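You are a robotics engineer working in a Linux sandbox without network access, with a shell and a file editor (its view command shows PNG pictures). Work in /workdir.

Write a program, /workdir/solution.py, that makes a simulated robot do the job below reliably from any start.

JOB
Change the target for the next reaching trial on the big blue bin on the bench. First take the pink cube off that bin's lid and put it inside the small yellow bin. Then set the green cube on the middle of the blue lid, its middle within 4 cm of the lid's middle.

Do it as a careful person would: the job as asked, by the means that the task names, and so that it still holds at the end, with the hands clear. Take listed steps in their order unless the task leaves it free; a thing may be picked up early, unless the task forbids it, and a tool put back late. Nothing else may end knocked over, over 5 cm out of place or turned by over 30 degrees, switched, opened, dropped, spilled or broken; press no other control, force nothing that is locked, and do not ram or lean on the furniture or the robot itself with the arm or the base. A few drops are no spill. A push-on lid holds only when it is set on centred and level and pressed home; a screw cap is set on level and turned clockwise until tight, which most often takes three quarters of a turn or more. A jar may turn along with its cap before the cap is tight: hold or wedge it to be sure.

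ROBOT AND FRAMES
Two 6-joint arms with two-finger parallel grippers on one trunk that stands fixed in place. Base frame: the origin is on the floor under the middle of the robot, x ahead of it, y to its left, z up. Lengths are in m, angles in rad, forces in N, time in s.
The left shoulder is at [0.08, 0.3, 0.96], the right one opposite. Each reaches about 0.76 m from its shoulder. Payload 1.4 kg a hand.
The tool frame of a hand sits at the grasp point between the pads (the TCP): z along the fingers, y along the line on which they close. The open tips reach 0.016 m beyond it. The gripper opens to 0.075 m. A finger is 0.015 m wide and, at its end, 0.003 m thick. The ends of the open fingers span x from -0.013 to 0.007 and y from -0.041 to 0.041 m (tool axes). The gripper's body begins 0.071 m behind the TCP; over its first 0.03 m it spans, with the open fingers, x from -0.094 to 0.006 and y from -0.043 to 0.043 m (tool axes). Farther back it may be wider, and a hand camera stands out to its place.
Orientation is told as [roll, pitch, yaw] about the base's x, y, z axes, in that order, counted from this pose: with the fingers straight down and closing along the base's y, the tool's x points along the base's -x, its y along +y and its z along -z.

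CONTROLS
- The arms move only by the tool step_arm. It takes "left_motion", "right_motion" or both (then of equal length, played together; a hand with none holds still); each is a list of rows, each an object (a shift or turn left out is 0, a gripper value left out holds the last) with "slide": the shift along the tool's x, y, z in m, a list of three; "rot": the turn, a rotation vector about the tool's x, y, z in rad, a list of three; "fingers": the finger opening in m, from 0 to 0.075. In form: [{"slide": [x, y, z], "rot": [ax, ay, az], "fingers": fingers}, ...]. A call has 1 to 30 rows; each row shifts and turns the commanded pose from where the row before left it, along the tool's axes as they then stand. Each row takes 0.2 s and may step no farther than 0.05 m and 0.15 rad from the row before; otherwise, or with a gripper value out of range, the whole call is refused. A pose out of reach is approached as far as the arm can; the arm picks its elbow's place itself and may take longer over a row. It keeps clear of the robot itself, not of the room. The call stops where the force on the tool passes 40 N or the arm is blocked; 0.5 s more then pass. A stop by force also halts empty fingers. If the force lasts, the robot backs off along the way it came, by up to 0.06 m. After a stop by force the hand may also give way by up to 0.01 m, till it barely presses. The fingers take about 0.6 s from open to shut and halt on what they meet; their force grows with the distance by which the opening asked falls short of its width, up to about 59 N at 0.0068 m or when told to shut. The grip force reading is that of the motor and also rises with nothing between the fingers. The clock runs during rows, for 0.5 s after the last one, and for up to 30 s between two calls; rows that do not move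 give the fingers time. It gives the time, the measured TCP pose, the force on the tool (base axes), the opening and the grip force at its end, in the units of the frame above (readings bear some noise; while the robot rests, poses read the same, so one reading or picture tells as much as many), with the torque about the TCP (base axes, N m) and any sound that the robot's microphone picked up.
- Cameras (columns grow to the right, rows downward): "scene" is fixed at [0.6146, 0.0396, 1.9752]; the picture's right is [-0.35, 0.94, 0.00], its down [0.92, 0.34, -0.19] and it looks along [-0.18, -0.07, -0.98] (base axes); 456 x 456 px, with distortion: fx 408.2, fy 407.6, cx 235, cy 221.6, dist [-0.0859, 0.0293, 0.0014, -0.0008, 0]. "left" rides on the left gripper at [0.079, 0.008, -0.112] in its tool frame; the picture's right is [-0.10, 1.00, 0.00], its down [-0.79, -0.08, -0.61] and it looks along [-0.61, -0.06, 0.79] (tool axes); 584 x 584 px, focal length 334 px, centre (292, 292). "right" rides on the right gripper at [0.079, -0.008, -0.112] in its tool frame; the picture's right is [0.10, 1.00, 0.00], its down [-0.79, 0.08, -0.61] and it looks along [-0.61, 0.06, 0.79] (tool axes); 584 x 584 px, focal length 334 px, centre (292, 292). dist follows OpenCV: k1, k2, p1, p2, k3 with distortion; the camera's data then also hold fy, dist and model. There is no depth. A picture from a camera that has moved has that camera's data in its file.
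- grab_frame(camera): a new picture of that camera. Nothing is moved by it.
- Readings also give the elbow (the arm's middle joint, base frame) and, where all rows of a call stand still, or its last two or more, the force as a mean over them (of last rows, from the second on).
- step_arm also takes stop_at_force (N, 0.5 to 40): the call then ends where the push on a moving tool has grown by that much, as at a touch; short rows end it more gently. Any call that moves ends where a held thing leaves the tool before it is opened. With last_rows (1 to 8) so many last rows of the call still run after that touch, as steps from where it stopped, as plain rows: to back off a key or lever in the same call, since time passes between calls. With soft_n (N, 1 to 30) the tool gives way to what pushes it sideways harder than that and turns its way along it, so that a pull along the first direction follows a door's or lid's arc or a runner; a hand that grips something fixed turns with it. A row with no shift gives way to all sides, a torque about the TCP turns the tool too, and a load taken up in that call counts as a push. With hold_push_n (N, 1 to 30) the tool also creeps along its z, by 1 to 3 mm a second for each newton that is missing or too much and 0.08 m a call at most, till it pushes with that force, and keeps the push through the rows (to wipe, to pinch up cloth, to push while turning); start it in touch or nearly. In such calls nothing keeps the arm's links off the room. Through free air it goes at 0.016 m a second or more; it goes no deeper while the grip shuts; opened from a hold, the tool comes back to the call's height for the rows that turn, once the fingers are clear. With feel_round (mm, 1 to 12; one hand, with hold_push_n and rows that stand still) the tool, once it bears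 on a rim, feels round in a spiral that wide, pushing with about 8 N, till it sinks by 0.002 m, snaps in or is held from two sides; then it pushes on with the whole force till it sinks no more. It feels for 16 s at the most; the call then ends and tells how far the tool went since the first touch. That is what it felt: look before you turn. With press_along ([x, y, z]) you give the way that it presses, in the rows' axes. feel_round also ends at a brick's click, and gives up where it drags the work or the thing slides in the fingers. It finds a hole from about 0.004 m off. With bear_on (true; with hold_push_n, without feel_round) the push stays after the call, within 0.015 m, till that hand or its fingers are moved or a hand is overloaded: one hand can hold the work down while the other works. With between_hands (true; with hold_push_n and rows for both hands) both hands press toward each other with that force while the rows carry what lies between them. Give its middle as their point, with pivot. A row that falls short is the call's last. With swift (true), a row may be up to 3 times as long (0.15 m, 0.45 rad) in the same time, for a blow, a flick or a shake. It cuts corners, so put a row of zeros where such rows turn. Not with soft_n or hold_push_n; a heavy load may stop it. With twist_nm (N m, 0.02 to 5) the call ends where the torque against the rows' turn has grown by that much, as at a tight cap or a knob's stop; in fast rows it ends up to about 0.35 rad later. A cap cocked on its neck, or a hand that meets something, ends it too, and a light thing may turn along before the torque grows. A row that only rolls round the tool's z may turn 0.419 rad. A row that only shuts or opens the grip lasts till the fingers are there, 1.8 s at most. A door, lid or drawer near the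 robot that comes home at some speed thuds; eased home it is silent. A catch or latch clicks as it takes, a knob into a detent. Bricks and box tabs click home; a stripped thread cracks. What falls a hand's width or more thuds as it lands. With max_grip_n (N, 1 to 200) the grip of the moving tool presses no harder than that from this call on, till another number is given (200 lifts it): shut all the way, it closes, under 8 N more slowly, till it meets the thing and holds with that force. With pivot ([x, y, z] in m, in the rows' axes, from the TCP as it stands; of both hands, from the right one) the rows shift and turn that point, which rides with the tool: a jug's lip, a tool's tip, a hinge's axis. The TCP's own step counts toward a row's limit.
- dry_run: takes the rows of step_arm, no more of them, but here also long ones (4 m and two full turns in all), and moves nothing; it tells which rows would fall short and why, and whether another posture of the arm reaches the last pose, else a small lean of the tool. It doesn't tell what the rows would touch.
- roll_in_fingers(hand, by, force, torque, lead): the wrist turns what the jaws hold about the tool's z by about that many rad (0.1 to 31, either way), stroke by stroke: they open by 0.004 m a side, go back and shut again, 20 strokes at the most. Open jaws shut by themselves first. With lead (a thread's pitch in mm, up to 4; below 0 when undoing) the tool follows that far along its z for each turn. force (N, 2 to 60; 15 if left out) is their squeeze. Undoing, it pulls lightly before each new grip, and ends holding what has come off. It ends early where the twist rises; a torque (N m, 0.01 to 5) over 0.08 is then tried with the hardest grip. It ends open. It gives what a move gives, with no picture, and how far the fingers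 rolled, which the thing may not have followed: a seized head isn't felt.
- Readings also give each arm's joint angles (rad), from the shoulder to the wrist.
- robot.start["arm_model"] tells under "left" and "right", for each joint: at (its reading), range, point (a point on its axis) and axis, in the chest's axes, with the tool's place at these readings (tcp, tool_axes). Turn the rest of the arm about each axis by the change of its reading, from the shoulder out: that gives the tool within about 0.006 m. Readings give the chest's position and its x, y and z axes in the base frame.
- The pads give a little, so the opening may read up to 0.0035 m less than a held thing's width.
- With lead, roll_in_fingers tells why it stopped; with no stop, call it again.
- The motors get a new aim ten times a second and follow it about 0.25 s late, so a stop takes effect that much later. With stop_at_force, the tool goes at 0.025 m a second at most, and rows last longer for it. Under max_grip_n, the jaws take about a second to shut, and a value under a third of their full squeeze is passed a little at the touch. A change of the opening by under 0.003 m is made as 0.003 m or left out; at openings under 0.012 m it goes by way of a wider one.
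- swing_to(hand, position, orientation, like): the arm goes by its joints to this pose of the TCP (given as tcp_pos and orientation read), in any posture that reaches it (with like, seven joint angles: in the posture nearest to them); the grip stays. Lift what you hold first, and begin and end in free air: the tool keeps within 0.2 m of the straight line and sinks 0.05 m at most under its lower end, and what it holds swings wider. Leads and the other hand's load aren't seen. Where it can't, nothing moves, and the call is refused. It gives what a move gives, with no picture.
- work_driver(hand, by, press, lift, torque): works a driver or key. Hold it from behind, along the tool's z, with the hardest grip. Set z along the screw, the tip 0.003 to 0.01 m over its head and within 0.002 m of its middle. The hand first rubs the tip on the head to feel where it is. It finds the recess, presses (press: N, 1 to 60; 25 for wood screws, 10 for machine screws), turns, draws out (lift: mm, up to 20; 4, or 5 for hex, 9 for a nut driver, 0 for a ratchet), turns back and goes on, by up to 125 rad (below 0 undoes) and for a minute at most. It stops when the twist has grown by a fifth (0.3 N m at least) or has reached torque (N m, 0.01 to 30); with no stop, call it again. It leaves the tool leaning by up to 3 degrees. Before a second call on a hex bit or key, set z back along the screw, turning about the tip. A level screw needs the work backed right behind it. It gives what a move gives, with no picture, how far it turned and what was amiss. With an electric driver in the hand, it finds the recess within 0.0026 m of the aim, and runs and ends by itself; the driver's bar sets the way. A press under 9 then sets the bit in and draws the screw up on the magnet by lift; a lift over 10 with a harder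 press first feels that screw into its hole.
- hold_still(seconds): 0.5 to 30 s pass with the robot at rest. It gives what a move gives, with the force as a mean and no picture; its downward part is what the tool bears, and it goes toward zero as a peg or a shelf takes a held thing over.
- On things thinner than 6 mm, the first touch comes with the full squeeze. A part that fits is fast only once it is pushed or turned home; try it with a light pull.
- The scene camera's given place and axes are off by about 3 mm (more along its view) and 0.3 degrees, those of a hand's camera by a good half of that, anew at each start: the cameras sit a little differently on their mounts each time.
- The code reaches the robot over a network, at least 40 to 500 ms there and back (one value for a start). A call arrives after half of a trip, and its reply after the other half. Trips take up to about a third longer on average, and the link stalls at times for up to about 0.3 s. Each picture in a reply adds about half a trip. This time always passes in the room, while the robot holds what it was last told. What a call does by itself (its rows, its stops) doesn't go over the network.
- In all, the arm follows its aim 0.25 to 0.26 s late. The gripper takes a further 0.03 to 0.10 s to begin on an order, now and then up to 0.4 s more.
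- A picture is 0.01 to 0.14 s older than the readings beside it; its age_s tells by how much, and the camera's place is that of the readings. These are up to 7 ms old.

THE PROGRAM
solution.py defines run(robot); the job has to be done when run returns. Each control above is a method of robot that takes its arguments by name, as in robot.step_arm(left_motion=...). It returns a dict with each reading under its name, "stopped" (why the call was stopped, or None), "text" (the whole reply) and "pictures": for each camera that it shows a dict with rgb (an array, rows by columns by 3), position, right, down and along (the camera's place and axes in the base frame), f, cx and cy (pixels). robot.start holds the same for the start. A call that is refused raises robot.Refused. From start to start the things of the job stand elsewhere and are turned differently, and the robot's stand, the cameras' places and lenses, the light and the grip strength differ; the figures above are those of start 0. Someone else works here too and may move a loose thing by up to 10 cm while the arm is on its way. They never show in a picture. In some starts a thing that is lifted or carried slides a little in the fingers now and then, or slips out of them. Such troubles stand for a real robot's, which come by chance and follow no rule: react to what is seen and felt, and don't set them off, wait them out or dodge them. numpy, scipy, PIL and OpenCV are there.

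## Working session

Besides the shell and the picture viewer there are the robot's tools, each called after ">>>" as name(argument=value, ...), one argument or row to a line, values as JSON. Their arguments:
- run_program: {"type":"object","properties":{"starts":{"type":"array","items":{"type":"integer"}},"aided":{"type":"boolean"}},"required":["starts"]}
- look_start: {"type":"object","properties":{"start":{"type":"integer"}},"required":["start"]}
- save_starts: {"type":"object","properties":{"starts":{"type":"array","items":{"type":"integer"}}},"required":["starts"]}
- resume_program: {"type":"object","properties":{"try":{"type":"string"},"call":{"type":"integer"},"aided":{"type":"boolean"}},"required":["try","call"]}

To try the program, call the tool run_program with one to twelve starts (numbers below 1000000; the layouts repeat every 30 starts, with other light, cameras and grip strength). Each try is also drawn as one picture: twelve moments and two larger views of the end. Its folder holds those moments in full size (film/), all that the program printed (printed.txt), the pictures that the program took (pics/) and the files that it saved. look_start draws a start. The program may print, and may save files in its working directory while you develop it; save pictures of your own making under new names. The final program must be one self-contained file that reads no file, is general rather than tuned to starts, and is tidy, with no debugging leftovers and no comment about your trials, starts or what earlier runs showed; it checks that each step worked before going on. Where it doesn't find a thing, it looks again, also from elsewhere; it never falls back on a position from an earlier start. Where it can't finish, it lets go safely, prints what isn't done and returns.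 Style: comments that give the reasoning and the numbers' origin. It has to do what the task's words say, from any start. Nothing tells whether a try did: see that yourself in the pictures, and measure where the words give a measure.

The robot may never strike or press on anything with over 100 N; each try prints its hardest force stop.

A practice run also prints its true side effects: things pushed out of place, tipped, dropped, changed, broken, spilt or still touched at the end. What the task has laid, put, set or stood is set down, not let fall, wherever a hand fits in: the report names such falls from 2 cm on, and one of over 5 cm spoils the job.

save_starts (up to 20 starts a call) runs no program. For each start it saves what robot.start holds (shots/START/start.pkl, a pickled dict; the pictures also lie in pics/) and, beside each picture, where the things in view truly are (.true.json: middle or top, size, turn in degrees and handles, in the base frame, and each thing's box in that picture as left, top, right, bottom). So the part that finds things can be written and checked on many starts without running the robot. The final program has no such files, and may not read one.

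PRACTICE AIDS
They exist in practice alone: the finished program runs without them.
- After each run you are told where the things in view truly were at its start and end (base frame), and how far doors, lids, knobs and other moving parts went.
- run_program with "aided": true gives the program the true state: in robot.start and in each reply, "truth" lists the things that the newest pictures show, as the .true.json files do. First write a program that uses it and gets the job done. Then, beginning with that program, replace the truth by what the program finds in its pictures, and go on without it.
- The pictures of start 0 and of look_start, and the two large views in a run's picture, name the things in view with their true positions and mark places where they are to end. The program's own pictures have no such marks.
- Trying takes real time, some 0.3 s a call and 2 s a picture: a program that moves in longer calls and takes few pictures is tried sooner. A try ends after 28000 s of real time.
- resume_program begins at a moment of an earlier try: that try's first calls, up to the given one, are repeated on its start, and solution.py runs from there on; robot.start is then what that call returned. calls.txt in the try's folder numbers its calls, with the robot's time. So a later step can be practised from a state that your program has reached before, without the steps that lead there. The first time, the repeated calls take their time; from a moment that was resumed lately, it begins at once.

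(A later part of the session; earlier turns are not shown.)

View /tmp/a.png

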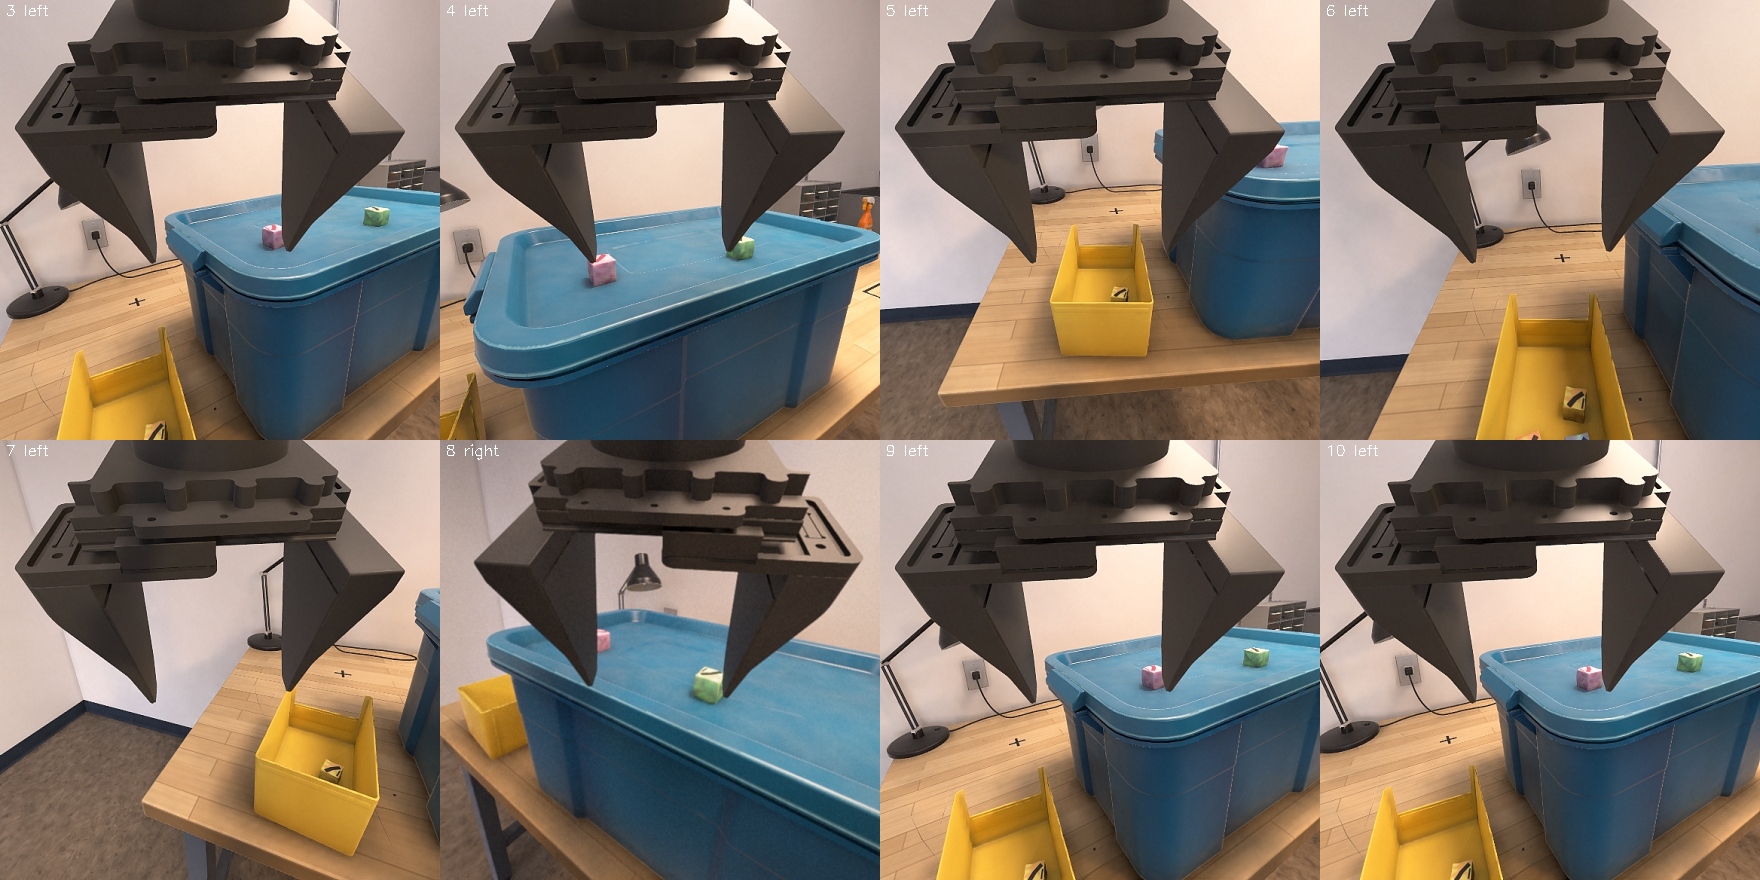

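```bash
cd /workdir && ls && wc -l src/*.py && cat build.sh && cat src/a_geom.py
```

```text
base.py
build.sh
ed.py
kin.py
lib.py
lids.pkl
modes.py
mont.py
pics
runs
shots
show.py
solution.py
src
src_v0
src_v1
start0
summ.py
t1.py
t10.py
t11.py
t12.py
t13.py
t14.py
t15.py
t16.py
t17.py
t18.py
t19.py
t2.py
t20.py
t21.py
t22.py
t23.py
t24.py
t3.py
t30.py
t31.py
t32.py
t33.py
t34.py
t35.py
t36.py
t37.py
t38.py
t39.py
t4.py
t5.py
t6.py
t7.py
t8.py
t9.py
  160 src/a_geom.py
  391 src/b_see.py
  352 src/c_move.py
   59 src/collect.py
  387 src/d_job.py
  106 src/z_dev.py
 1455 total
#!/bin/bash
cd /workdir
cat src/a_geom.py src/b_see.py src/c_move.py src/d_job.py > solution.py
[ "$1" = dev ] && { cat src/z_dev.py; python modes.py "${2:-{\}}"; } >> solution.py
python -c "import ast;ast.parse(open('/workdir/solution.py').read())"; wc -l solution.py
import itertools
from dataclasses import dataclass, field

import cv2
import numpy as np
from scipy.optimize import least_squares
from scipy.spatial import cKDTree
from scipy.spatial.transform import Rotation

# Sizes of the things, in m. They are the same wherever the things stand.
CUBE = 0.031
BENCH_Z = 0.760
LID_Z, RIM_Z = 1.038, 1.065          # the lid's sunken face and its rim
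LID_HALF, LID_CORNER = np.array([0.201, 0.300]), 0.060
BOX_HALF = np.array([0.117, 0.075])   # yellow bin; its +x end is the low one
BOX_FLOOR_Z, BOX_LIP_Z, BOX_TOP_Z = 0.764, 0.832, 0.887

UP = np.array([0.0, 0.0, 1.0])
CORNERS = np.array(list(itertools.product([-1.0, 1.0], repeat=3)))


def turn(rotvec):
    return Rotation.from_rotvec(rotvec).as_matrix()


def rotvec(R):
    return Rotation.from_matrix(R).as_rotvec()


def wrap(angle, period=2 * np.pi):
    return (angle + period / 2) % period - period / 2


def tool_axes(heading, dip):
    """Fingers pointing `dip` below level toward `heading`, closing level."""
    heading, dip = np.broadcast_arrays(heading, dip)
    z = np.stack([np.cos(dip) * np.cos(heading), np.cos(dip) * np.sin(heading), -np.sin(dip)], -1)
    y = np.stack([-np.sin(heading), np.cos(heading), np.zeros_like(heading)], -1)
    return np.stack([np.cross(y, z), y, z], -1)


def heading_dip(R):
    return np.arctan2(-R[0, 1], R[1, 1]), np.arctan2(-R[2, 2], -R[2, 0])


@dataclass
class Thing:
    """A place and a turn about the vertical, in the base frame."""
    pos: np.ndarray
    yaw: float

    def to_base(self, points):
        return np.asarray(points) @ turn(self.yaw * UP).T + self.pos

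    def to_local(self, points):
        return (np.asarray(points) - self.pos) @ turn(self.yaw * UP)


def block_distance(p, low, high):
    d = np.maximum(np.asarray(low) - p, p - np.asarray(high))
    return np.linalg.norm(np.maximum(d, 0), axis=-1) + np.minimum(d.max(-1), 0)


def corner_distance(a, b):
    return np.hypot(np.maximum(a, 0), np.maximum(b, 0)) + np.minimum(np.maximum(a, b), 0)


def beyond_lid_edge(local):
    d = np.abs(local[..., :2]) - (LID_HALF - LID_CORNER)
    return corner_distance(d[..., 0], d[..., 1]) - LID_CORNER


def lid_distance(lid, points):
    p = lid.to_local(points)
    out, z = beyond_lid_edge(p), p[..., 2]
    # The rim is 22 mm wide on top and slopes 18 mm inward on its way down.
    slope = -0.83 * (out + 0.022) + 0.555 * (z - RIM_Z)
    rim = corner_distance(np.maximum(out, slope), z - RIM_Z)
    latches = block_distance(np.abs(p), [-1, 0.29, 1.0], [0.07, 0.32, 1.06])
    return np.minimum(np.minimum(corner_distance(out, z - LID_Z), rim), latches)


def box_distance(box, points):
    p = box.to_local(points)
    p[..., 1] = np.abs(p[..., 1])
    x, y = BOX_HALF
    side, end = 0.008, 0.016  # the walls, with their posts and stacking ledge
    return np.minimum.reduce([
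        block_distance(p, [-x, y - side, 0], [x, y, BOX_TOP_Z]),
        block_distance(p, [-x, -y, 0], [-x + end, y, BOX_TOP_Z]),
        block_distance(p, [x - end, -y, 0], [x, y, BOX_LIP_Z]),
        block_distance(p, [-x, -y, 0], [x, y, BOX_FLOOR_Z])])


def hand_balls(opening):
    """The hand as balls (x, y, z, radius) in the tool frame; the four at the tips come first."""
    balls = []
    y = opening / 2
    for side in (-1, 1):
        balls += [(x, side * (y + 0.002), 0.013, 0.003) for x in (0.003, -0.009)]
    for side in (-1, 1):
        balls += [(-0.002, side * (y + 0.004), -0.02, 0.008), (-0.004, side * (y + 0.005), -0.045, 0.010),
                  (-0.04, side * (y + 0.005), -0.045, 0.010)]
        balls += [(x, side * max(0.033, y + 0.006), z, 0.012)
                  for x in (-0.005, -0.045, -0.083) for z in (-0.08, -0.095)]
    balls += [(x, 0, -0.083, 0.012) for x in (-0.005, -0.083)]
    balls += [(-0.045, 0, z, 0.035) for z in (-0.12, -0.16, -0.20)] + [(-0.105, 0, -0.166, 0.04)]
    balls += [(x, 0, -0.122, 0.006) for x in (0.01, 0.03, 0.045, 0.06, 0.07)]
    return np.array(balls)


class Kinematics:
    """Closed-form reach test: three parallel joints in a plane, then a wrist whose axes meet."""

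    def __init__(self, start, side):
        model = start["arm_model"][side]
        chest = np.array(start["chest position"])
        point = np.array(model["point"]) + chest
        tcp, axes = np.array(model["tcp"]) + chest, np.array(model["tool_axes"]).T
        roll_axis = np.array(model["axis"][6])
        wrist = point[6] + roll_axis * ((point[5] - point[6]) @ roll_axis)
        self.foot = np.r_[point[0, :2], point[1, 2]]
        self.offset = np.linalg.norm(point[1] - self.foot)
        self.upper = np.linalg.norm(point[3] - point[1])
        self.fore = np.linalg.norm(point[4] - point[3])
        self.link = np.linalg.norm(wrist - point[4])
        self.wrist = axes.T @ (wrist - tcp)
        joints = [1, 3, 4, 5, 6]
        travel = np.array(model["range"])[joints] - np.array(model["at"])[joints, None]
        self.limits = travel + self.solve(tcp, axes)[0][:, None]
        # Wrist yaw and roll reach equally far both ways, whatever their sign in the model.
        self.limits[3:] = np.diff(travel[3:]) * [-0.5, 0.5]

    def solve(self, p, R):
        """Joint angles, the stretch that is left (m), and the two ends of the forearm."""
        wrist = p + R @ self.wrist - self.foot
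        out = wrist * [1, 1, 0]
        out = out / np.linalg.norm(out, axis=-1, keepdims=True)
        x, y, z = R[..., 0], R[..., 1], R[..., 2]
        pitch = np.arctan2(-z[..., 2], (z * out).sum(-1))
        r = (wrist * out).sum(-1) - self.link * np.cos(pitch) - self.offset
        h = wrist[..., 2] + self.link * np.sin(pitch)
        span = np.hypot(r, h)
        bend = np.arccos(np.clip((span**2 - self.upper**2 - self.fore**2) / (2 * self.upper * self.fore), -1, 1))
        rise = np.arctan2(h, r) + np.arctan2(self.fore * np.sin(bend), self.upper + self.fore * np.cos(bend))
        across = np.sin(pitch)[..., None] * out + np.cos(pitch)[..., None] * UP
        angles = np.stack([-rise, bend, pitch + rise - bend,
                           np.arcsin(np.clip((z * np.cross(UP, out)).sum(-1), -1, 1)),
                           np.arctan2((y * across).sum(-1), -(x * across).sum(-1))], -1)

        def in_plane(r, h):
            return self.foot + (self.offset + r)[..., None] * out + h[..., None] * UP
        return (angles, self.upper + self.fore - span,
                in_plane(self.upper * np.cos(rise), self.upper * np.sin(rise)), in_plane(r, h))

    def slack(self, p, R):
        """How far (m) the pose lies inside the reach; a joint's range counts at 0.1 m a radian."""
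        angles, stretch = self.solve(p, R)[:2]
        inside = np.minimum(angles - self.limits[:, 0], self.limits[:, 1] - angles)
        return np.minimum(stretch, 0.1 * inside.min(-1))
```

```bash
cd /workdir && cat src/b_see.py
```

```text
# ---------------------------------------------------------------- pictures

def lid_ring(inset, z):
    """Points round the lid's outline, close enough together to be cut off at a camera's plane."""
    core, radius = LID_HALF - LID_CORNER, LID_CORNER - inset
    corners = []
    for quarter, sign in enumerate([(1, 1), (-1, 1), (-1, -1), (1, -1)]):
        angle = np.linspace(0, np.pi / 2, 7) + quarter * np.pi / 2
        corners.append(core * sign + radius * np.c_[np.cos(angle), np.sin(angle)])
    ring = np.vstack([np.vstack([a, np.linspace(a[-1], b[0], 12)])
                      for a, b in zip(corners, corners[1:] + corners[:1])])
    return np.c_[ring, np.full(len(ring), z)]


def block(low, high):
    return np.where(CORNERS > 0, high, low)


def blue_bin_parts():
    """Convex pieces that together give the outline: lid, latches, tapering tub."""
    return [np.vstack([lid_ring(0.006, RIM_Z), lid_ring(0, RIM_Z - 0.008), lid_ring(0, 1.032)]),
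            block([-0.07, -0.318, 1.035], [0.07, 0.318, 1.055]),
            np.vstack([lid_ring(0.02, 1.03), lid_ring(0.035, 0.9), lid_ring(0.05, BENCH_Z)])]


def yellow_bin_parts():
    """Convex pieces: the tub up to the lip, the back wall and the two side walls."""
    x, y = BOX_HALF
    heights = [BENCH_Z, BOX_TOP_Z]

    def piece(xs, ys, zs):
        points = np.array(list(itertools.product(xs, ys, zs)))
        # The walls lean in by 3 mm toward the foot.
        points[:, :2] *= 1 - 0.003 / BOX_HALF * ((BOX_TOP_Z - points[:, 2:]) / (BOX_TOP_Z - BENCH_Z))
        return points
    along = np.linspace(-x, x, 12)
    return [piece(along, [-y, y], [BENCH_Z, BOX_LIP_Z]), piece([-x, -x + 0.004], [-y, y], heights),
            piece(along, [-y, -y + 0.011], heights), piece(along, [y - 0.011, y], heights)]


BLUE_BIN, YELLOW_BIN = blue_bin_parts(), yellow_bin_parts()
# The cubes' edges are rounded by about 3 mm.
CUBE_POINTS = np.vstack([CORNERS * (CUBE / 2 - 0.002 * (1 - axis)) for axis in np.eye(3)])


class View:
    """One picture with its camera; `axes` holds right, down and along as columns."""

    def __init__(self, picture):
        self.rgb = cv2.GaussianBlur(np.asarray(picture["rgb"], np.float32), (0, 0), 0.7)
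        self.pos = np.array(picture["position"], float)
        axes = np.array([picture["right"], picture["down"], picture["along"]], float).T
        self.axes = Rotation.from_matrix(axes).as_matrix()
        self.focal = np.array([picture["f"], picture.get("fy", picture["f"])], float)
        self.centre = np.array([picture["cx"], picture["cy"]], float) - 0.5
        self.dist = np.array(picture.get("dist", np.zeros(5)), float)
        self.hidden = np.zeros(self.rgb.shape[:2], np.uint8)

    def project(self, points):
        """Pixels of those points that lie in front of the camera."""
        p = (np.atleast_2d(points) - self.pos) @ self.axes
        p = p[p[:, 2] > 0.015]
        xy = p[:, :2] / p[:, 2:]
        k1, k2, p1, p2, k3 = self.dist
        x, y = np.clip(xy.T, -1, 1)  # the lens formula holds only inside the picture
        r2 = x * x + y * y
        bent = np.c_[2 * p1 * x * y + p2 * (r2 + 2 * x * x), p1 * (r2 + 2 * y * y) + 2 * p2 * x * y]
        return (xy * (1 + r2 * (k1 + r2 * (k2 + r2 * k3)))[:, None] + bent) * self.focal + self.centre

    def flat(self, pixels):
        """Pixels as directions (x/z, y/z), free of the lens's distortion."""
        xy = (np.atleast_2d(pixels) - self.centre) / self.focal
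        return cv2.undistortPoints(xy[:, None].astype(np.float64), np.eye(3), self.dist)[:, 0]

    def on_level(self, pixels, z):
        xy = self.flat(pixels)
        rays = np.c_[xy, np.ones(len(xy))] @ self.axes.T
        return self.pos + rays * ((z - self.pos[2]) / rays[:, 2:])

    def correct(self, tcp, twist, shift):
        """Move the camera from where it is read to where it truly is."""
        self.pos, self.axes = tcp + shift + turn(twist) @ (self.pos - tcp), turn(twist) @ self.axes

    def cover(self, parts, grow=0):
        """Mask of what these convex pieces cover, grown by so many pixels."""
        mask = np.zeros(self.rgb.shape[:2], np.uint8)
        for part in parts:
            pixels = self.project(part)
            if len(pixels) > 2:
                cv2.fillConvexPoly(mask, cv2.convexHull(np.round(pixels).astype(np.int32)), 1)
        return dilate(mask, grow)

    def contrast(self, a, b):
        """Colour channel a against channel b, nearly free of brightness."""
        a, b = self.rgb[..., "rgb".index(a)], self.rgb[..., "rgb".index(b)]
        return (a - b) / (a + b + 12)

    def outline(self, mask, skip=0):
        """Directions along the mask's outer border, but not where it is cut off or hidden."""
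        contours = cv2.findContours(mask, cv2.RETR_EXTERNAL, cv2.CHAIN_APPROX_NONE)[0]
        pixels = np.vstack([c[:, 0] for c in contours] + [np.zeros((0, 2), int)])
        inside = ((pixels > 2) & (pixels < np.array(mask.shape[::-1]) - 3)).all(1)
        pixels = pixels[inside & ((dilate(self.hidden, 2) | skip)[pixels[:, 1], pixels[:, 0]] == 0)]
        pixels = pixels[::len(pixels) // 200 + 1]
        return self.flat(pixels) if len(pixels) else np.zeros((0, 2))


def dilate(mask, pixels):
    size = 2 * int(pixels) + 1
    return cv2.dilate(mask, cv2.getStructuringElement(cv2.MORPH_ELLIPSE, (size, size)))


def blobs(mask, least):
    """The connected parts of a mask that have at least so many pixels, largest first."""
    count, labels, stats, _ = cv2.connectedComponentsWithStats(mask.astype(np.uint8))
    area = stats[:, cv2.CC_STAT_AREA]
    return [(labels == i).astype(np.uint8) for i in sorted(range(1, count), key=lambda i: -area[i])
            if area[i] >= least]


def pixels_of(mask):
    return np.argwhere(mask)[:, ::-1]


def filled(mask):
    hull = np.zeros_like(mask)
    return cv2.fillConvexPoly(hull, cv2.convexHull(pixels_of(mask).astype(np.int32)), 1)


def outline_error(directions, parts, pos, axes):
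    """How far (rad) each direction lies outside the outline of the pieces, for a camera at pos."""
    error = np.full(len(directions), 1.0)
    for part in parts:
        p = (part - pos) @ axes
        p = p[p[:, 2] > 0.015]
        if len(p) < 3:
            continue
        xy = p[:, :2] / p[:, 2:]
        hull = xy[cv2.convexHull(xy.astype(np.float32), returnPoints=False)[:, 0]]
        edge = np.roll(hull, -1, 0) - hull
        normal = np.c_[edge[:, 1], -edge[:, 0]] / (np.hypot(*edge.T)[:, None] + 1e-12)
        error = np.minimum(error, (directions @ normal.T - (hull * normal).sum(1)).max(1))
    return error


def robust_fit(errors, guess, spread, scales=(20, 6, 2), weight=1.0):
    """Fit outline errors (px) round a guess; `spread` is how far each unknown may be expected off.

    Stray border points lose their say as the scale shrinks. Neighbouring points err alike, so
    each counts for less than one.
    """
    x = np.zeros(len(guess))
    for scale in scales:
        def residuals(x):
            e = errors(guess + x * spread) / scale
            return np.r_[np.sign(e) * np.sqrt(np.log1p(e * e)) * 0.66 * weight, x]
        x = least_squares(residuals, x, max_nfev=30, ftol=1e-3, xtol=1e-3).x
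    return guess + x * spread


def agreement(errors, pixels=2.5):
    return float(np.mean(np.abs(errors) < pixels)) if len(errors) else 0.0


def blue_mask(view, least):
    """The lid's blue scores about 0.4, its rim in glare 0.1, a bluish wall up to 0.15."""
    mask = (view.contrast("b", "r") > least) & (view.contrast("g", "r") > 0.65 * least)
    return cv2.morphologyEx(mask.astype(np.uint8), cv2.MORPH_OPEN, np.ones((3, 3), np.uint8))


def yellow_mask(view):
    """Yellow has far less blue in it than the wooden bench, whose score is taken from the picture."""
    score, warmth = view.contrast("g", "b"), view.contrast("r", "g")
    wood = (warmth > 0.04) & (score > 0.07) & (score < 0.28) & (view.rgb[..., 0] > 120)
    level = np.clip(np.median(score[wood]) + 0.12, 0.23, 0.33) if wood.sum() > 500 else 0.28
    return ((score > level) & (warmth > -0.03)).astype(np.uint8)


def outer_outline(view, mask):
    """The outline without the bays that glare, or things lying in front, cut into a mask."""
    core = cv2.erode(filled(mask), np.ones((13, 13), np.uint8), borderValue=0)
    return view.outline(mask, core)


def fit_thing(view, mask, directions, parts, z):
    """Place and turn of a thing of known shape in the fixed camera, or None if it doesn't fit."""
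    if len(directions) < 40:
        return None
    seen = view.on_level(pixels_of(mask)[::5], z)[:, :2].astype(np.float32)
    middle, _, angle = cv2.minAreaRect(seen)

    def errors(x):
        pieces = [Thing(np.r_[x[:2], 0], x[2]).to_base(part) for part in parts]
        return outline_error(directions, pieces, view.pos, view.axes) * view.focal[0] + 0.5
    fits = [robust_fit(errors, np.r_[middle, np.radians(angle) + quarter * np.pi / 2], np.r_[0.2, 0.2, 0.5])
            for quarter in range(4)]
    best = min(fits, key=lambda x: np.log1p(errors(x)**2).sum())
    return Thing(np.r_[best[:2], 0], wrap(best[2])) if agreement(errors(best)) > 0.55 else None


def find_lid(view):
    for seed in blobs(blue_mask(view, 0.16), 1500):
        # Another blue bin may stand on the floor behind the robot.
        if view.on_level(pixels_of(seed).mean(0), RIM_Z)[0, 0] > 0.3:
            mask = blobs(blue_mask(view, 0.05) & dilate(filled(seed), 14), 1)[0]
            lid = fit_thing(view, mask, outer_outline(view, mask), BLUE_BIN, RIM_Z)
            if lid is not None:
                return lid
    return None


def find_box(view, lid):
    view.hidden |= view.cover([lid.to_base(part) for part in BLUE_BIN], 1)
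    for mask in blobs(yellow_mask(view), 400)[:3]:
        box = fit_thing(view, mask, view.outline(mask), YELLOW_BIN, BOX_LIP_Z)
        if box is not None:
            return box
    return None


def cube_score(view, colour):
    """Positive on the cube's colour; negative on lid, bench, walls and the yellow bin."""
    if colour == "pink":
        return np.minimum(view.contrast("r", "g") - 0.03, view.contrast("r", "g") + 1.6 * view.contrast("b", "g") - 0.06)
    return np.minimum(view.contrast("g", "b") - 0.04, 2 * (view.contrast("g", "r") + 0.005))


def spot_cube(view, colour, region, z):
    """Middle of the best cube-sized patch of this colour in the region, at height z, or None."""
    score = cube_score(view, colour)
    size = CUBE * view.focal[0] / (view.pos[2] - z)
    if z > LID_Z:
        # In the lid's glare a cube is nearly white, but still redder or yellower than its surroundings.
        around = cv2.medianBlur(view.rgb.astype(np.uint8), 2 * int(1.6 * size) + 1) + 12.0
        r, g, b = np.moveaxis(np.log((view.rgb + 12) / around), -1, 0) / 2
        redness = view.contrast("r", "g") - 0.03
        score = np.minimum(r - g, redness + 0.04) if colour == "pink" else g - b - 2 * np.maximum(redness, 0)
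    disc = cv2.getStructuringElement(cv2.MORPH_ELLIPSE, (2 * round(0.6 * size) + 1,) * 2)
    score = cv2.filter2D(np.clip(score, -0.03, 0.12).astype(np.float32), -1, disc / disc.sum()) * region
    if score.max() < (0.035 if z > LID_Z else 0.02):
        return None
    patch = max(blobs(score > 0.6 * score.max(), 1), key=lambda mask: (score * mask).max())
    if patch.sum() > 3 * size**2:
        return None
    return view.on_level(pixels_of(patch).mean(0), z)[0]


def cube_mask(view, seed):
    """Grow a patch of the cube's colour to the whole cube, its pale top and stripe included.

    Each pixel near the patch goes to whichever is nearer in colour, the patch or the ring round it.
    """
    hull = filled(seed)
    size = np.sqrt(hull.sum())
    near = dilate(hull, 3 + 0.35 * size) > 0
    ring = (dilate(hull, 6 + 0.45 * size) > 0) & ~near
    logs = np.log(view.rgb + 12)
    light = logs.mean(-1, keepdims=True)
    look = np.concatenate([logs - light, 0.2 * light], -1)

    def distance(samples):
        samples = samples[::len(samples) // 400 + 1]
        return cKDTree(samples).query(look[near], k=5)[0].mean(1)
    inner = cv2.erode(hull, np.ones((3, 3), np.uint8)) > 0
    mask = np.zeros_like(seed)
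    mask[near] = distance(look[inner & (view.hidden == 0) | (seed > 0)]) < distance(look[ring])
    mask = cv2.morphologyEx(mask | seed, cv2.MORPH_OPEN, np.ones((5, 5), np.uint8))
    return filled(max(blobs(mask, 1) or [seed], key=lambda b: (b & seed).sum()))


def hand_parts(opening):
    """Convex pieces of the gripper in the tool frame, as they stand before its own camera."""
    y = opening / 2
    parts = [block([-0.094, -0.046, -0.16], [-0.005, 0.046, -0.071]),
             block([-0.02, -0.05, -0.078], [0.006, 0.05, -0.066])]
    for side in (-1, 1):
        parts.append(np.vstack([block([-0.010, y, 0.016], [0.004, y + 0.002, 0.016]),
                                block([-0.094, y, -0.071], [0.006, y + 0.023, -0.06])]) * [1, side, 1])
    return parts


def cube_patches(view, colour, region=1):
    """Masks of the things of the cube's colour in a hand's picture, largest first."""
    score = cube_score(view, colour)
    for patch in blobs((score > 0) & (region > view.hidden), 120)[:4]:
        # In warm light a shadow has a little of the pink's tint, but under a third of it.
        strong = patch & (score > 0.3 * np.percentile(score[patch > 0], 85))
        yield cube_mask(view, (blobs(strong, 60) or [patch])[0])


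def place_by_size(view, mask):
    """Where a cube is, to a tenth of its distance: seen aslant it covers 1.4 times a face's area."""
    ray = np.r_[view.flat(pixels_of(mask).mean(0))[0], 1]
    return view.pos + view.axes @ ray * view.focal[0] * CUBE * np.sqrt(1.4 * np.linalg.norm(ray) / mask.sum())


def cube_outline(view, mask):
    """A standing cube's outline without its foot, which is lost in its shadow or behind the rim."""
    def rise(directions):
        rays = np.c_[directions, np.ones(len(directions))]
        return rays @ view.axes[2] / np.linalg.norm(rays, axis=1)
    directions, whole = view.outline(mask), rise(view.flat(pixels_of(mask)[::7]))
    return directions[rise(directions) > whole.min() + 0.35 * np.ptp(whole)]


def fit_held_cube(view, mask, tcp, axes, offset, dip):
    """The middle of a held cube in the tool frame, or None if the mask isn't its shape."""
    directions = view.outline(mask)

    def errors(x):
        points = (CUBE_POINTS @ tool_axes(0.0, x[3]) + x[:3]) @ axes.T + tcp
        return outline_error(directions, [points], view.pos, view.axes) * view.focal[0] + 0.5
    if len(directions) < 60:
        return None
    x = robust_fit(errors, np.r_[offset, dip], np.r_[0.012, 0.002, 0.012, 0.12], (25, 10, 3), 0.65)
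    return x[:3] * [1, 0, 1] if agreement(errors(x), 4) > 0.85 else None


def lid_outline(view, lid):
    """The lid's far edge in a hand's picture, within 9 degrees of where it is expected.

    The rest of the blue bin's outline is of no use: its glossy sides mirror the bench.
    """
    masks = blobs(blue_mask(view, 0.18) & (view.hidden == 0), 2000)
    if not masks:
        return np.zeros((0, 2))
    directions = outer_outline(view, masks[0])
    top = [lid.to_base(BLUE_BIN[0])]
    error, raised = [outline_error(directions + up * view.axes[2, :2], top, view.pos, view.axes) for up in (0, 0.01)]
    return directions[(np.abs(error) < np.radians(9)) & (raised - error > 0.005)]


def box_outline(view, mask):
    """The yellow bin's outline; what lies in it at the picture's edge makes no bay in that."""
    frame = filled(mask)
    frame[2:-2, 2:-2] = 0
    return view.outline(mask | frame)


def box_contents(view, box):
    """Places (in the bin's frame) where its floor is not plain yellow: other things lie there."""
    x, y = BOX_HALF - 0.015
    floor = view.cover([box.to_base(block([-x, -y, BOX_FLOOR_Z], [x, y, BOX_FLOOR_Z]))]) > view.hidden
    if floor.sum() < 500:
        return np.zeros((0, 3))
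    yellow = view.contrast("g", "b")
    # Shadows keep the floor's hue; the cubes' faces and stripes have half of it or less.
    other = floor & (yellow < 0.55 * np.median(yellow[floor]))
    other = cv2.morphologyEx(other.astype(np.uint8), cv2.MORPH_OPEN, np.ones((5, 5), np.uint8))
    if not other.any():
        return np.zeros((0, 3))
    tops = box.to_local(view.on_level(pixels_of(other), BOX_FLOOR_Z + CUBE))
    return np.unique(np.round(tops, 2), axis=0) * [1, 1, 0] + (BOX_FLOOR_Z + CUBE / 2) * UP


@dataclass
class Target:
    """A thing to be fitted: its expected pose, its shape, its outline in the picture, and by how
    much its x, y, z and yaw, and its outline (px, all round), may be off."""
    thing: Thing
    parts: list
    outline: np.ndarray
    spread: tuple
    share: float = 0.0  # how much of the outline fits


def fit_hand_view(view, tcp, targets):
    """Fit the targets' poses, and the hand's remaining turn and shift, to one picture.

    The readings are off by some millimetres and 2 to 6 degrees. A bin's far-flung outline
    fixes the turn; a thing's size and its resting height fix the height of the hand.
    """
    guess = np.concatenate([np.zeros(6)] + [np.r_[t.thing.pos, t.thing.yaw, 0.5] for t in targets])
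    spread = np.concatenate([[0.04, 0.04, 0.015, 0.003, 0.003, 0.006]] + [t.spread for t in targets])

    def things(x):
        return [Thing(y[:3], y[3]) for y in x[6:].reshape(-1, 5)]

    def errors(x):
        R = turn(x[:3])
        pos, axes = tcp + x[3:6] + R @ (view.pos - tcp), R @ view.axes
        return [outline_error(t.outline, [thing.to_base(part) for part in t.parts], pos, axes) * view.focal[0] + grown
                for t, thing, grown in zip(targets, things(x), x[10::5])]
    # Each outline counts as much as 50 points, however long it is.
    weight = np.concatenate([np.full(len(t.outline), np.sqrt(50 / max(len(t.outline), 50))) for t in targets])
    x = robust_fit(lambda x: np.concatenate(errors(x)), guess, spread, (25, 10, 3), weight)
    for target, thing, error in zip(targets, things(x), errors(x)):
        target.thing, target.share = thing, agreement(error, 4)
    return x[:3], x[3:6]
```

```bash
cd /workdir && cat src/c_move.py
```

```text
# ---------------------------------------------------------------- moving
# A pose is (x, y, z, heading, dip) of the TCP where it truly is; the fingers close level.

TIP_GAP, BODY_GAP = 0.005, 0.013  # wanted gaps; a 3 degree error moves the camera by 8 mm
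TRAVEL_GAP = 0.028                # under way the arm strays by a centimetre, and the bins are light
LEAST_SLACK = 0.005               # nearer to full stretch than this, the elbow doesn't come to rest
LEAST_ROOM = 0.35                 # no pose is used that keeps less than this share of them


class Setback(Exception):
    """A step did not work out. The job goes on from a new look."""


@dataclass
class World:
    """What has been seen so far."""
    lid: Thing = None
    box: Thing = None
    cubes: dict = field(default_factory=dict)
    contents: np.ndarray = field(default_factory=lambda: np.zeros((0, 3)))

    def distance(self, points, but=None):
        """Distance from each point to the nearest thing, leaving out the cube of one colour."""
        found = [points[..., 2] - BENCH_Z]
        if self.lid is None:
            found.append(block_distance(points, [0.35, -1, 0], [2, 0.2, RIM_Z]))
        else:
            found.append(lid_distance(self.lid, points))
        if self.box is not None:
            found.append(box_distance(self.box, points))
            if len(self.contents):
                found.append(cKDTree(self.box.to_base(self.contents)).query(points)[0] - CUBE / 2)
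        for colour, cube in self.cubes.items():
            if colour != but:
                found.append(block_distance(cube.to_local(points), -CUBE / 2, CUBE / 2))
        return np.minimum.reduce(found)

    def floor_under(self, point):
        """Height of the surface on which a thing at this point lies or would land."""
        if point[2] > LID_Z - 0.05 and beyond_lid_edge(self.lid.to_local(point)) < 0:
            return LID_Z
        if self.box is not None and (np.abs(self.box.to_local(point)[:2]) < BOX_HALF).all():
            return BOX_FLOOR_Z
        return BENCH_Z


@dataclass
class Load:
    """A cube in the fingers: its middle in the tool frame, and the dip at which it is level."""
    colour: str
    offset: np.ndarray
    dip: float


def axes_of(pose):
    return tool_axes(pose[..., 3], pose[..., 4])


def stride(step):
    """Length of a change of pose; a radian counts as 0.25 m, the length of the hand."""
    return np.linalg.norm(step * [1, 1, 1, 0.25, 0.25], axis=-1)


def shortfall(value, wanted, scale):
    return (np.maximum(wanted - value, 0) / scale)**2


class Arm:
    def __init__(self, robot, side, world):
        self.robot, self.side, self.world = robot, side, world
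        self.sign = 1 if side == "left" else -1
        self.kinematics = Kinematics(robot.start, side)
        self.twist, self.shift = np.zeros(3), np.zeros(3)  # the true hand against its reading
        self.load = None
        self.shunned = []  # poses at which a step has gone wrong
        self.note(robot.start)
        self.aim = self.tcp, self.axes  # the commanded pose, from which the rows count
        self.mount = self.axes.T @ (robot.start["pictures"][side]["position"] - self.tcp)

    def note(self, reply):
        self.tcp = np.array(reply[self.side + "_tcp_pos"], float)
        turned = Rotation.from_euler("xyz", reply[self.side + "_orientation"]).as_matrix()
        self.axes = turned @ np.diag([-1.0, 1.0, -1.0])
        self.opening = reply[self.side + "_opening"]

    def true_axes(self):
        return turn(self.twist) @ self.axes

    def where(self):
        return np.r_[self.tcp + self.shift, heading_dip(self.true_axes())]

    def as_read(self, pose):
        return pose[..., :3] - self.shift, turn(-self.twist) @ axes_of(pose)

    def slack(self, pose):
        return self.kinematics.slack(*self.as_read(pose))

    def room(self, pose, opening, but=None, offset=None, gap=0.0):
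        """The narrowest gap to anything, as a share of the wanted gap; `offset` adds a held cube."""
        balls = np.vstack([hand_balls(opening), np.r_[self.mount + [0.008, 0, -0.010], 0.014]])
        wanted = np.r_[[TIP_GAP] * 4, [BODY_GAP] * (len(balls) - 4)]
        if offset is not None:
            balls, wanted = np.vstack([balls, np.r_[offset, 0.02]]), np.r_[wanted, TIP_GAP]
        points = pose[..., None, :3] + np.einsum("...ij,kj->...ki", axes_of(pose), balls[:, :3])
        hand = ((self.world.distance(points, but) - balls[:, 3]) / np.maximum(wanted, gap)).min(-1)
        forearm = np.linspace(*self.kinematics.solve(*self.as_read(pose))[2:], 6)
        return np.minimum(hand, (self.world.distance(forearm, but).min(0) - 0.045) / max(BODY_GAP, gap))

    def strain(self, pose, opening, but=None, offset=None):
        """Cost of poses that are tight, near the end of the reach or shunned; infinite where impossible."""
        slack = self.slack(pose)
        cost, able = np.full(slack.shape, np.inf), slack > LEAST_SLACK
        room = self.room(pose[able], opening, but, offset)
        cost[able] = np.where(room < LEAST_ROOM, np.inf, shortfall(room, 1.3, 0.3))
        shun = sum(2.5 * np.exp(-(stride(pose - other) / 0.05)**2) for other in self.shunned)
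        return cost + shortfall(slack, 0.015, 0.006) + shun

    def sees(self, pose, cube):
        """Whether from these poses the camera sees the upper half of a cube over the lid's rim."""
        camera = pose[..., :3] + axes_of(pose) @ self.mount
        return lid_distance(self.world.lid, np.linspace(camera, cube, 24)).min(0) > 0.003

    def send(self, rows, **options):
        """Play rows; tell why they were stopped, if they were, and raise where the cube is lost."""
        for first in range(0, len(rows), 30):
            reply = self.robot.step_arm(**{self.side + "_motion": rows[first:first + 30]}, **options)
            self.note(reply)
            if reply["stopped"] or "out of reach" in reply["text"]:
                self.aim = self.tcp, self.axes
            if self.load and not holds_cube(self.opening):
                colour, self.load = self.load.colour, None
                self.world.cubes[colour] = Thing(self.where()[:3], 0.0)
                raise Setback(f"The {colour} cube slipped out of the fingers.")
            if reply["stopped"]:
                return reply["stopped"]
        return None

    def play(self, corners, step, trim):
        """Go straight from corner to corner, easing in and out so that the soft joints don't swing.

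        The arm rests off its aim; `trim` is the share of that error which is taken to last.
        """
        poses = [self.where()]
        for corner in corners:
            count = int(max(np.ceil(stride(corner - poses[-1]) / step), 3))
            t = np.linspace(0, 1, count + 1)[1:, None]
            poses.extend(poses[-1] + t * t * (3 - 2 * t) * (corner - poses[-1]))
        places, axes = self.as_read(np.array(poses))
        p, R = self.aim
        lag = np.r_[p - self.tcp, rotvec(R @ self.axes.T)]
        # Friction explains 12 mm at most; to aim farther off would only press on something.
        lag *= min(trim, 0.012 / max(np.linalg.norm(lag[:3]), 1e-6))
        offsets = np.linspace(np.r_[p - places[0], rotvec(R @ axes[0].T)], lag, len(poses))
        rows = []
        for place, axis, offset in list(zip(places, axes, offsets))[1:]:
            next_p, next_R = place + offset[:3], turn(offset[3:]) @ axis
            rows.append({"slide": (R.T @ (next_p - p)).tolist(), "rot": rotvec(R.T @ next_R).tolist()})
            p, R = next_p, next_R
        self.aim = p, R
        return self.send(rows + [{}])

    def follow(self, corners, step=0.02, trim=0.0):
        """Play a way. A hand that is stopped, or ends far off, backs away, for it has met something."""
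        start = self.where()
        stopped = self.play(corners, step, trim)
        if stopped or stride(self.where() - corners[-1]) > 0.022:
            here, way = self.where(), np.vstack([start, corners])
            leg = np.argmin(np.linalg.norm(np.linspace(way[:-1], way[1:], 30)[..., :3] - here[:3], axis=-1).min(0))
            back = way[leg] - way[leg + 1]
            self.play([here + back * 0.03 / max(stride(back), 0.03) + np.r_[0.01 * UP, 0, 0]], 0.01, 0.0)
            self.aim = self.tcp, self.axes  # in free air the hand is where it is aimed
            raise Setback(f"The {self.side} arm didn't get where it was sent. {stopped or ''}")

    def settle(self, pose):
        """Go the last centimetres to a pose, and take out what the joints' friction leaves."""
        for _ in range(3):
            self.follow([pose], step=0.006, trim=0.8)
            if stride(self.where() - pose) < 0.004:
                break

    def lower(self, pose):
        """Lower the held cube to a pose, or until it stands: the soft arm then stays above its aim."""
        for _ in range(2):
            height = self.tcp[2]
            if self.play([pose], 0.006, 0.8) or self.where()[2] < pose[2] + 0.004 or self.tcp[2] > height - 0.002:
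                break

    def travel(self, goal):
        """Go to a pose by the shortest of many two-corner ways that stays clear and in reach."""
        start = self.where()
        if stride(goal - start) < 0.003:
            return
        shoulder = self.kinematics.foot
        ways = []
        for shares, level, pull, lean in itertools.product(
                [(0.33, 0.67), (0, 1), (0, 0.6), (0.4, 1), (0.75, 1), (0, 0.25)],
                [-1, -0.02, 0, 0.025, 0.06, 0.12], [0, 0.06, 0.15, 0.3], [0, -0.2]):
            corners = start + np.array(shares)[:, None] * (goal - start)
            corners[:, 2] = np.maximum(corners[:, 2], max(start[2], goal[2]) + level)
            corners[:, :2] += pull * (shoulder[:2] - corners[:, :2])
            corners[:, 4] += lean
            ways.append([start, *corners, goal])
        ways = np.array(ways)
        poses = np.linspace(ways[:, :-1], ways[:, 1:], 12, axis=2).reshape(len(ways), -1, 5)
        lengths = stride(np.diff(ways, axis=1))
        colour, offset = (self.load.colour, self.load.offset) if self.load else (None, None)
        room, slack = self.room(poses, self.opening, colour, offset, TRAVEL_GAP), self.slack(poses)
        tight = shortfall(room, 1.0, 0.2) + shortfall(slack, 0.015, 0.005)
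        cost = lengths.sum(1) + (tight * np.repeat(lengths, 12, axis=1)).sum(1) / 12
        # A way may be as tight as its ends, which are given, but no tighter.
        cost[room.min(1) < min(0.6, room[0, 0], room[0, -1]) - 0.1] = np.inf
        cost[slack.min(1) < min(LEAST_SLACK, slack[0, 0], slack[0, -1]) - 0.002] = np.inf
        best = int(np.argmin(cost))
        if np.isinf(cost[best]):
            raise Setback(f"The {self.side} arm has no clear way.")
        self.follow([goal] if best == 0 else ways[best, 1:][lengths[best] > 1e-4])

    def set_fingers(self, opening, **options):
        self.send([{"fingers": opening}, {}, {}], **options)

    def look(self):
        """A picture from the hand at rest, its camera put where it is known to truly be."""
        for _ in range(4):
            view = View(self.robot.grab_frame(camera=self.side)["pictures"][self.side])
            if np.linalg.norm(view.pos - self.tcp - self.axes @ self.mount) < 0.002:
                break
            self.note(self.robot.hold_still(seconds=0.5))
        view.hidden = self.cover(view, hand_parts(self.opening), 9)
        if self.load:
            self.measure_load(view)
        view.correct(self.tcp, self.twist, self.shift)
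        return view

    def cover(self, view, parts, grow=0):
        return view.cover([part @ self.axes.T + self.tcp for part in parts], grow)

    def measure_load(self, view):
        """See where the held cube sits, for it may have slid; it then counts as part of the hand."""
        load, hand = self.load, view.hidden
        # Between the fingers the cube is in deep shade. What stands out beyond them tells enough.
        view.hidden = self.cover(view, hand_parts(self.opening) + [block([-0.094, -0.02, -0.071], [0, 0.02, 0.012])], 1)
        for mask in cube_patches(view, load.colour, self.cover(view, [load.offset + CORNERS * 0.035])):
            offset = fit_held_cube(view, mask, self.tcp, self.axes, load.offset, load.dip)
            if offset is not None and np.linalg.norm(offset - GRIP_OFFSET) < 0.04:
                load.offset = offset
                break
        view.hidden = hand | self.cover(view, [CUBE_POINTS @ tool_axes(0.0, load.dip) + load.offset], 12)

    def plausible(self, twist, shift):
        """Whether the hand can be off by this much more: in all, by 8 degrees and 25 mm at most."""
        return np.linalg.norm(self.twist + twist) < np.radians(8) and abs(self.shift[2] + shift[2]) < 0.025

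    def learn(self, twist, shift):
        self.twist, self.shift = rotvec(turn(twist) @ turn(self.twist)), self.shift + shift


def holds_cube(opening):
    """The pads give 3.5 mm; a cube gripped across its edges measures up to 44 mm."""
    return 0.022 < opening < 0.036


# ---------------------------------------------------------------- planning

HEADINGS, DIPS = np.radians(np.arange(-90, 91, 5)), np.radians(np.arange(24, 89, 2))
GRIP_OFFSET = np.array([-0.002, 0.0, 0.008])  # the cube's middle between the pads
STEEP = np.radians(60)                        # a dip at which the hand is well clear of the surface
WIDE, NARROW = 0.066, 0.048                   # openings: 17 mm a side to spare, or 8 mm by a wall


@dataclass
class Plan:
    """A pose at a cube, and the pose from which the hand goes straight in and to which it returns."""
    cost: float = np.inf
    pose: np.ndarray = None
    standoff: np.ndarray = None
    opening: float = WIDE
    cube: np.ndarray = None


def grid(*values):
    """All combinations of the values' rows."""
    picks = np.meshgrid(*[np.arange(len(v)) for v in values], indexing="ij")
    return [np.asarray(v)[pick.ravel()] for v, pick in zip(values, picks)]


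def best_plan(arm, colour, middles, offsets, headings, dips, cost, opening):
    """Of these ways to have a cube in the hand, the best one that has a straight way in and out."""
    poses = np.c_[middles - np.einsum("nij,nj->ni", tool_axes(headings, dips), offsets), headings, dips]
    fair = np.flatnonzero(cost < 12)
    cost = cost[fair] + arm.strain(poses[fair], opening, colour)
    order = [i for i in np.argsort(cost)[:120:3] if np.isfinite(cost[i])]
    if not order:
        return Plan()
    pick, rise, lean = grid(order, np.radians([30, 40, 50, 60, 70, 85]), np.radians([0, -6, -12, -20]))
    cost, pick = cost[pick], fair[pick]
    poses, middles = poses[pick], middles[pick]
    # Below the lid the standoff is higher than the yellow bin, wherever that may have been pushed.
    length = 0.07 if middles[0, 2] > LID_Z else 0.15
    back = np.c_[-np.cos(rise) * np.cos(poses[:, 3]), -np.cos(rise) * np.sin(poses[:, 3]), np.sin(rise)]
    standoffs = poses + np.c_[length * back, np.zeros(len(back)), lean]
    line = np.linspace(poses + 0.02 / length * (standoffs - poses), standoffs, round(length / 0.014))
    cost = (cost + arm.strain(line, opening, colour, GRIP_OFFSET).mean(0) + ((rise - 1.0) / 0.5)**2
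            + (lean / 0.25)**2 + 5 * ~arm.sees(standoffs, middles))
    best = np.argmin(cost)
    return Plan(cost[best], poses[best], standoffs[best], opening, middles[best])


def plan_grip(arm, colour, cube, dip, heading=None, openings=(WIDE, NARROW)):
    """How to take a cube by two faces, at a dip near that at which it will be set down."""
    # Near the end of the reach the cube is taken nearer the fingertips.
    offsets = [GRIP_OFFSET + np.array([x, 0, z]) / 1000 for x in range(0, 13, 4) for z in range(-3, 16, 3)]
    offsets, headings, dips = grid(offsets, HEADINGS, DIPS)
    cost = ((wrap(headings - cube.yaw, np.pi / 2) / 0.2)**2 + ((dips - dip) / 0.3)**2
            + (((offsets - GRIP_OFFSET) / [0.007, 1, 0.005])**2).sum(1))
    if heading is not None:
        cost += ((headings - heading) / 0.3)**2
    middles = np.tile(cube.pos, (len(cost), 1))
    best = Plan()
    for extra, opening in zip((0, 2), openings):
        if best.cost > 2 * extra:
            plan = best_plan(arm, colour, middles, offsets, headings, dips, cost + extra, opening)
            best = min(best, plan, key=lambda p: p.cost)
    return best


def plan_place(arm, load, spots, heading=None):
    """How to set a cube down, nearly flat, on one of the spots (x, y, z of the surface, cost).

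    A load without a dip is one not yet picked up, which can still be taken to suit.
    """
    spots, headings, dips = grid(spots, HEADINGS, DIPS)
    tilt = np.zeros(len(dips)) if load.dip is None else dips - load.dip
    middles = spots[:, :3] + np.outer(CUBE / 2 * (np.cos(tilt) + np.abs(np.sin(tilt))), UP)
    # Tilted by less than 45 degrees, a cube settles on the face that it stood on.
    cost = spots[:, 3] + (tilt / 0.25)**2 + 99 * (np.abs(tilt) > np.radians(33)) + ((dips - STEEP) / 0.6)**2
    if heading is not None:
        cost += ((headings - heading) / 0.1)**2
    return best_plan(arm, load.colour, middles, np.tile(load.offset, (len(cost), 1)), headings, dips, cost, NARROW)


def plan_relay(colour, giver, giver_dip, taker, taker_dip, spots):
    """Cost, spot and heading at which one arm best sets a cube down for the other to take."""
    spot, headings, dips = grid(spots, HEADINGS, DIPS)
    poses = np.c_[spot[:, :3] + CUBE / 2 * UP - tool_axes(headings, dips) @ GRIP_OFFSET, headings, dips]
    give, take = [(arm.strain(poses, WIDE, colour) + ((dips - dip) / 0.25)**2).reshape(len(spots), -1, len(DIPS)).min(2)
                  for arm, dip in ((giver, giver_dip), (taker, taker_dip))]
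    skew = (wrap(HEADINGS[:, None] - HEADINGS, np.pi / 2) / 0.2)**2
    cost = spots[:, 3:] + give + (take[:, None] + skew).min(2)
    i, j = np.unravel_index(np.argmin(cost), cost.shape)
    return cost[i, j], spots[i:i + 1], HEADINGS[j]
```

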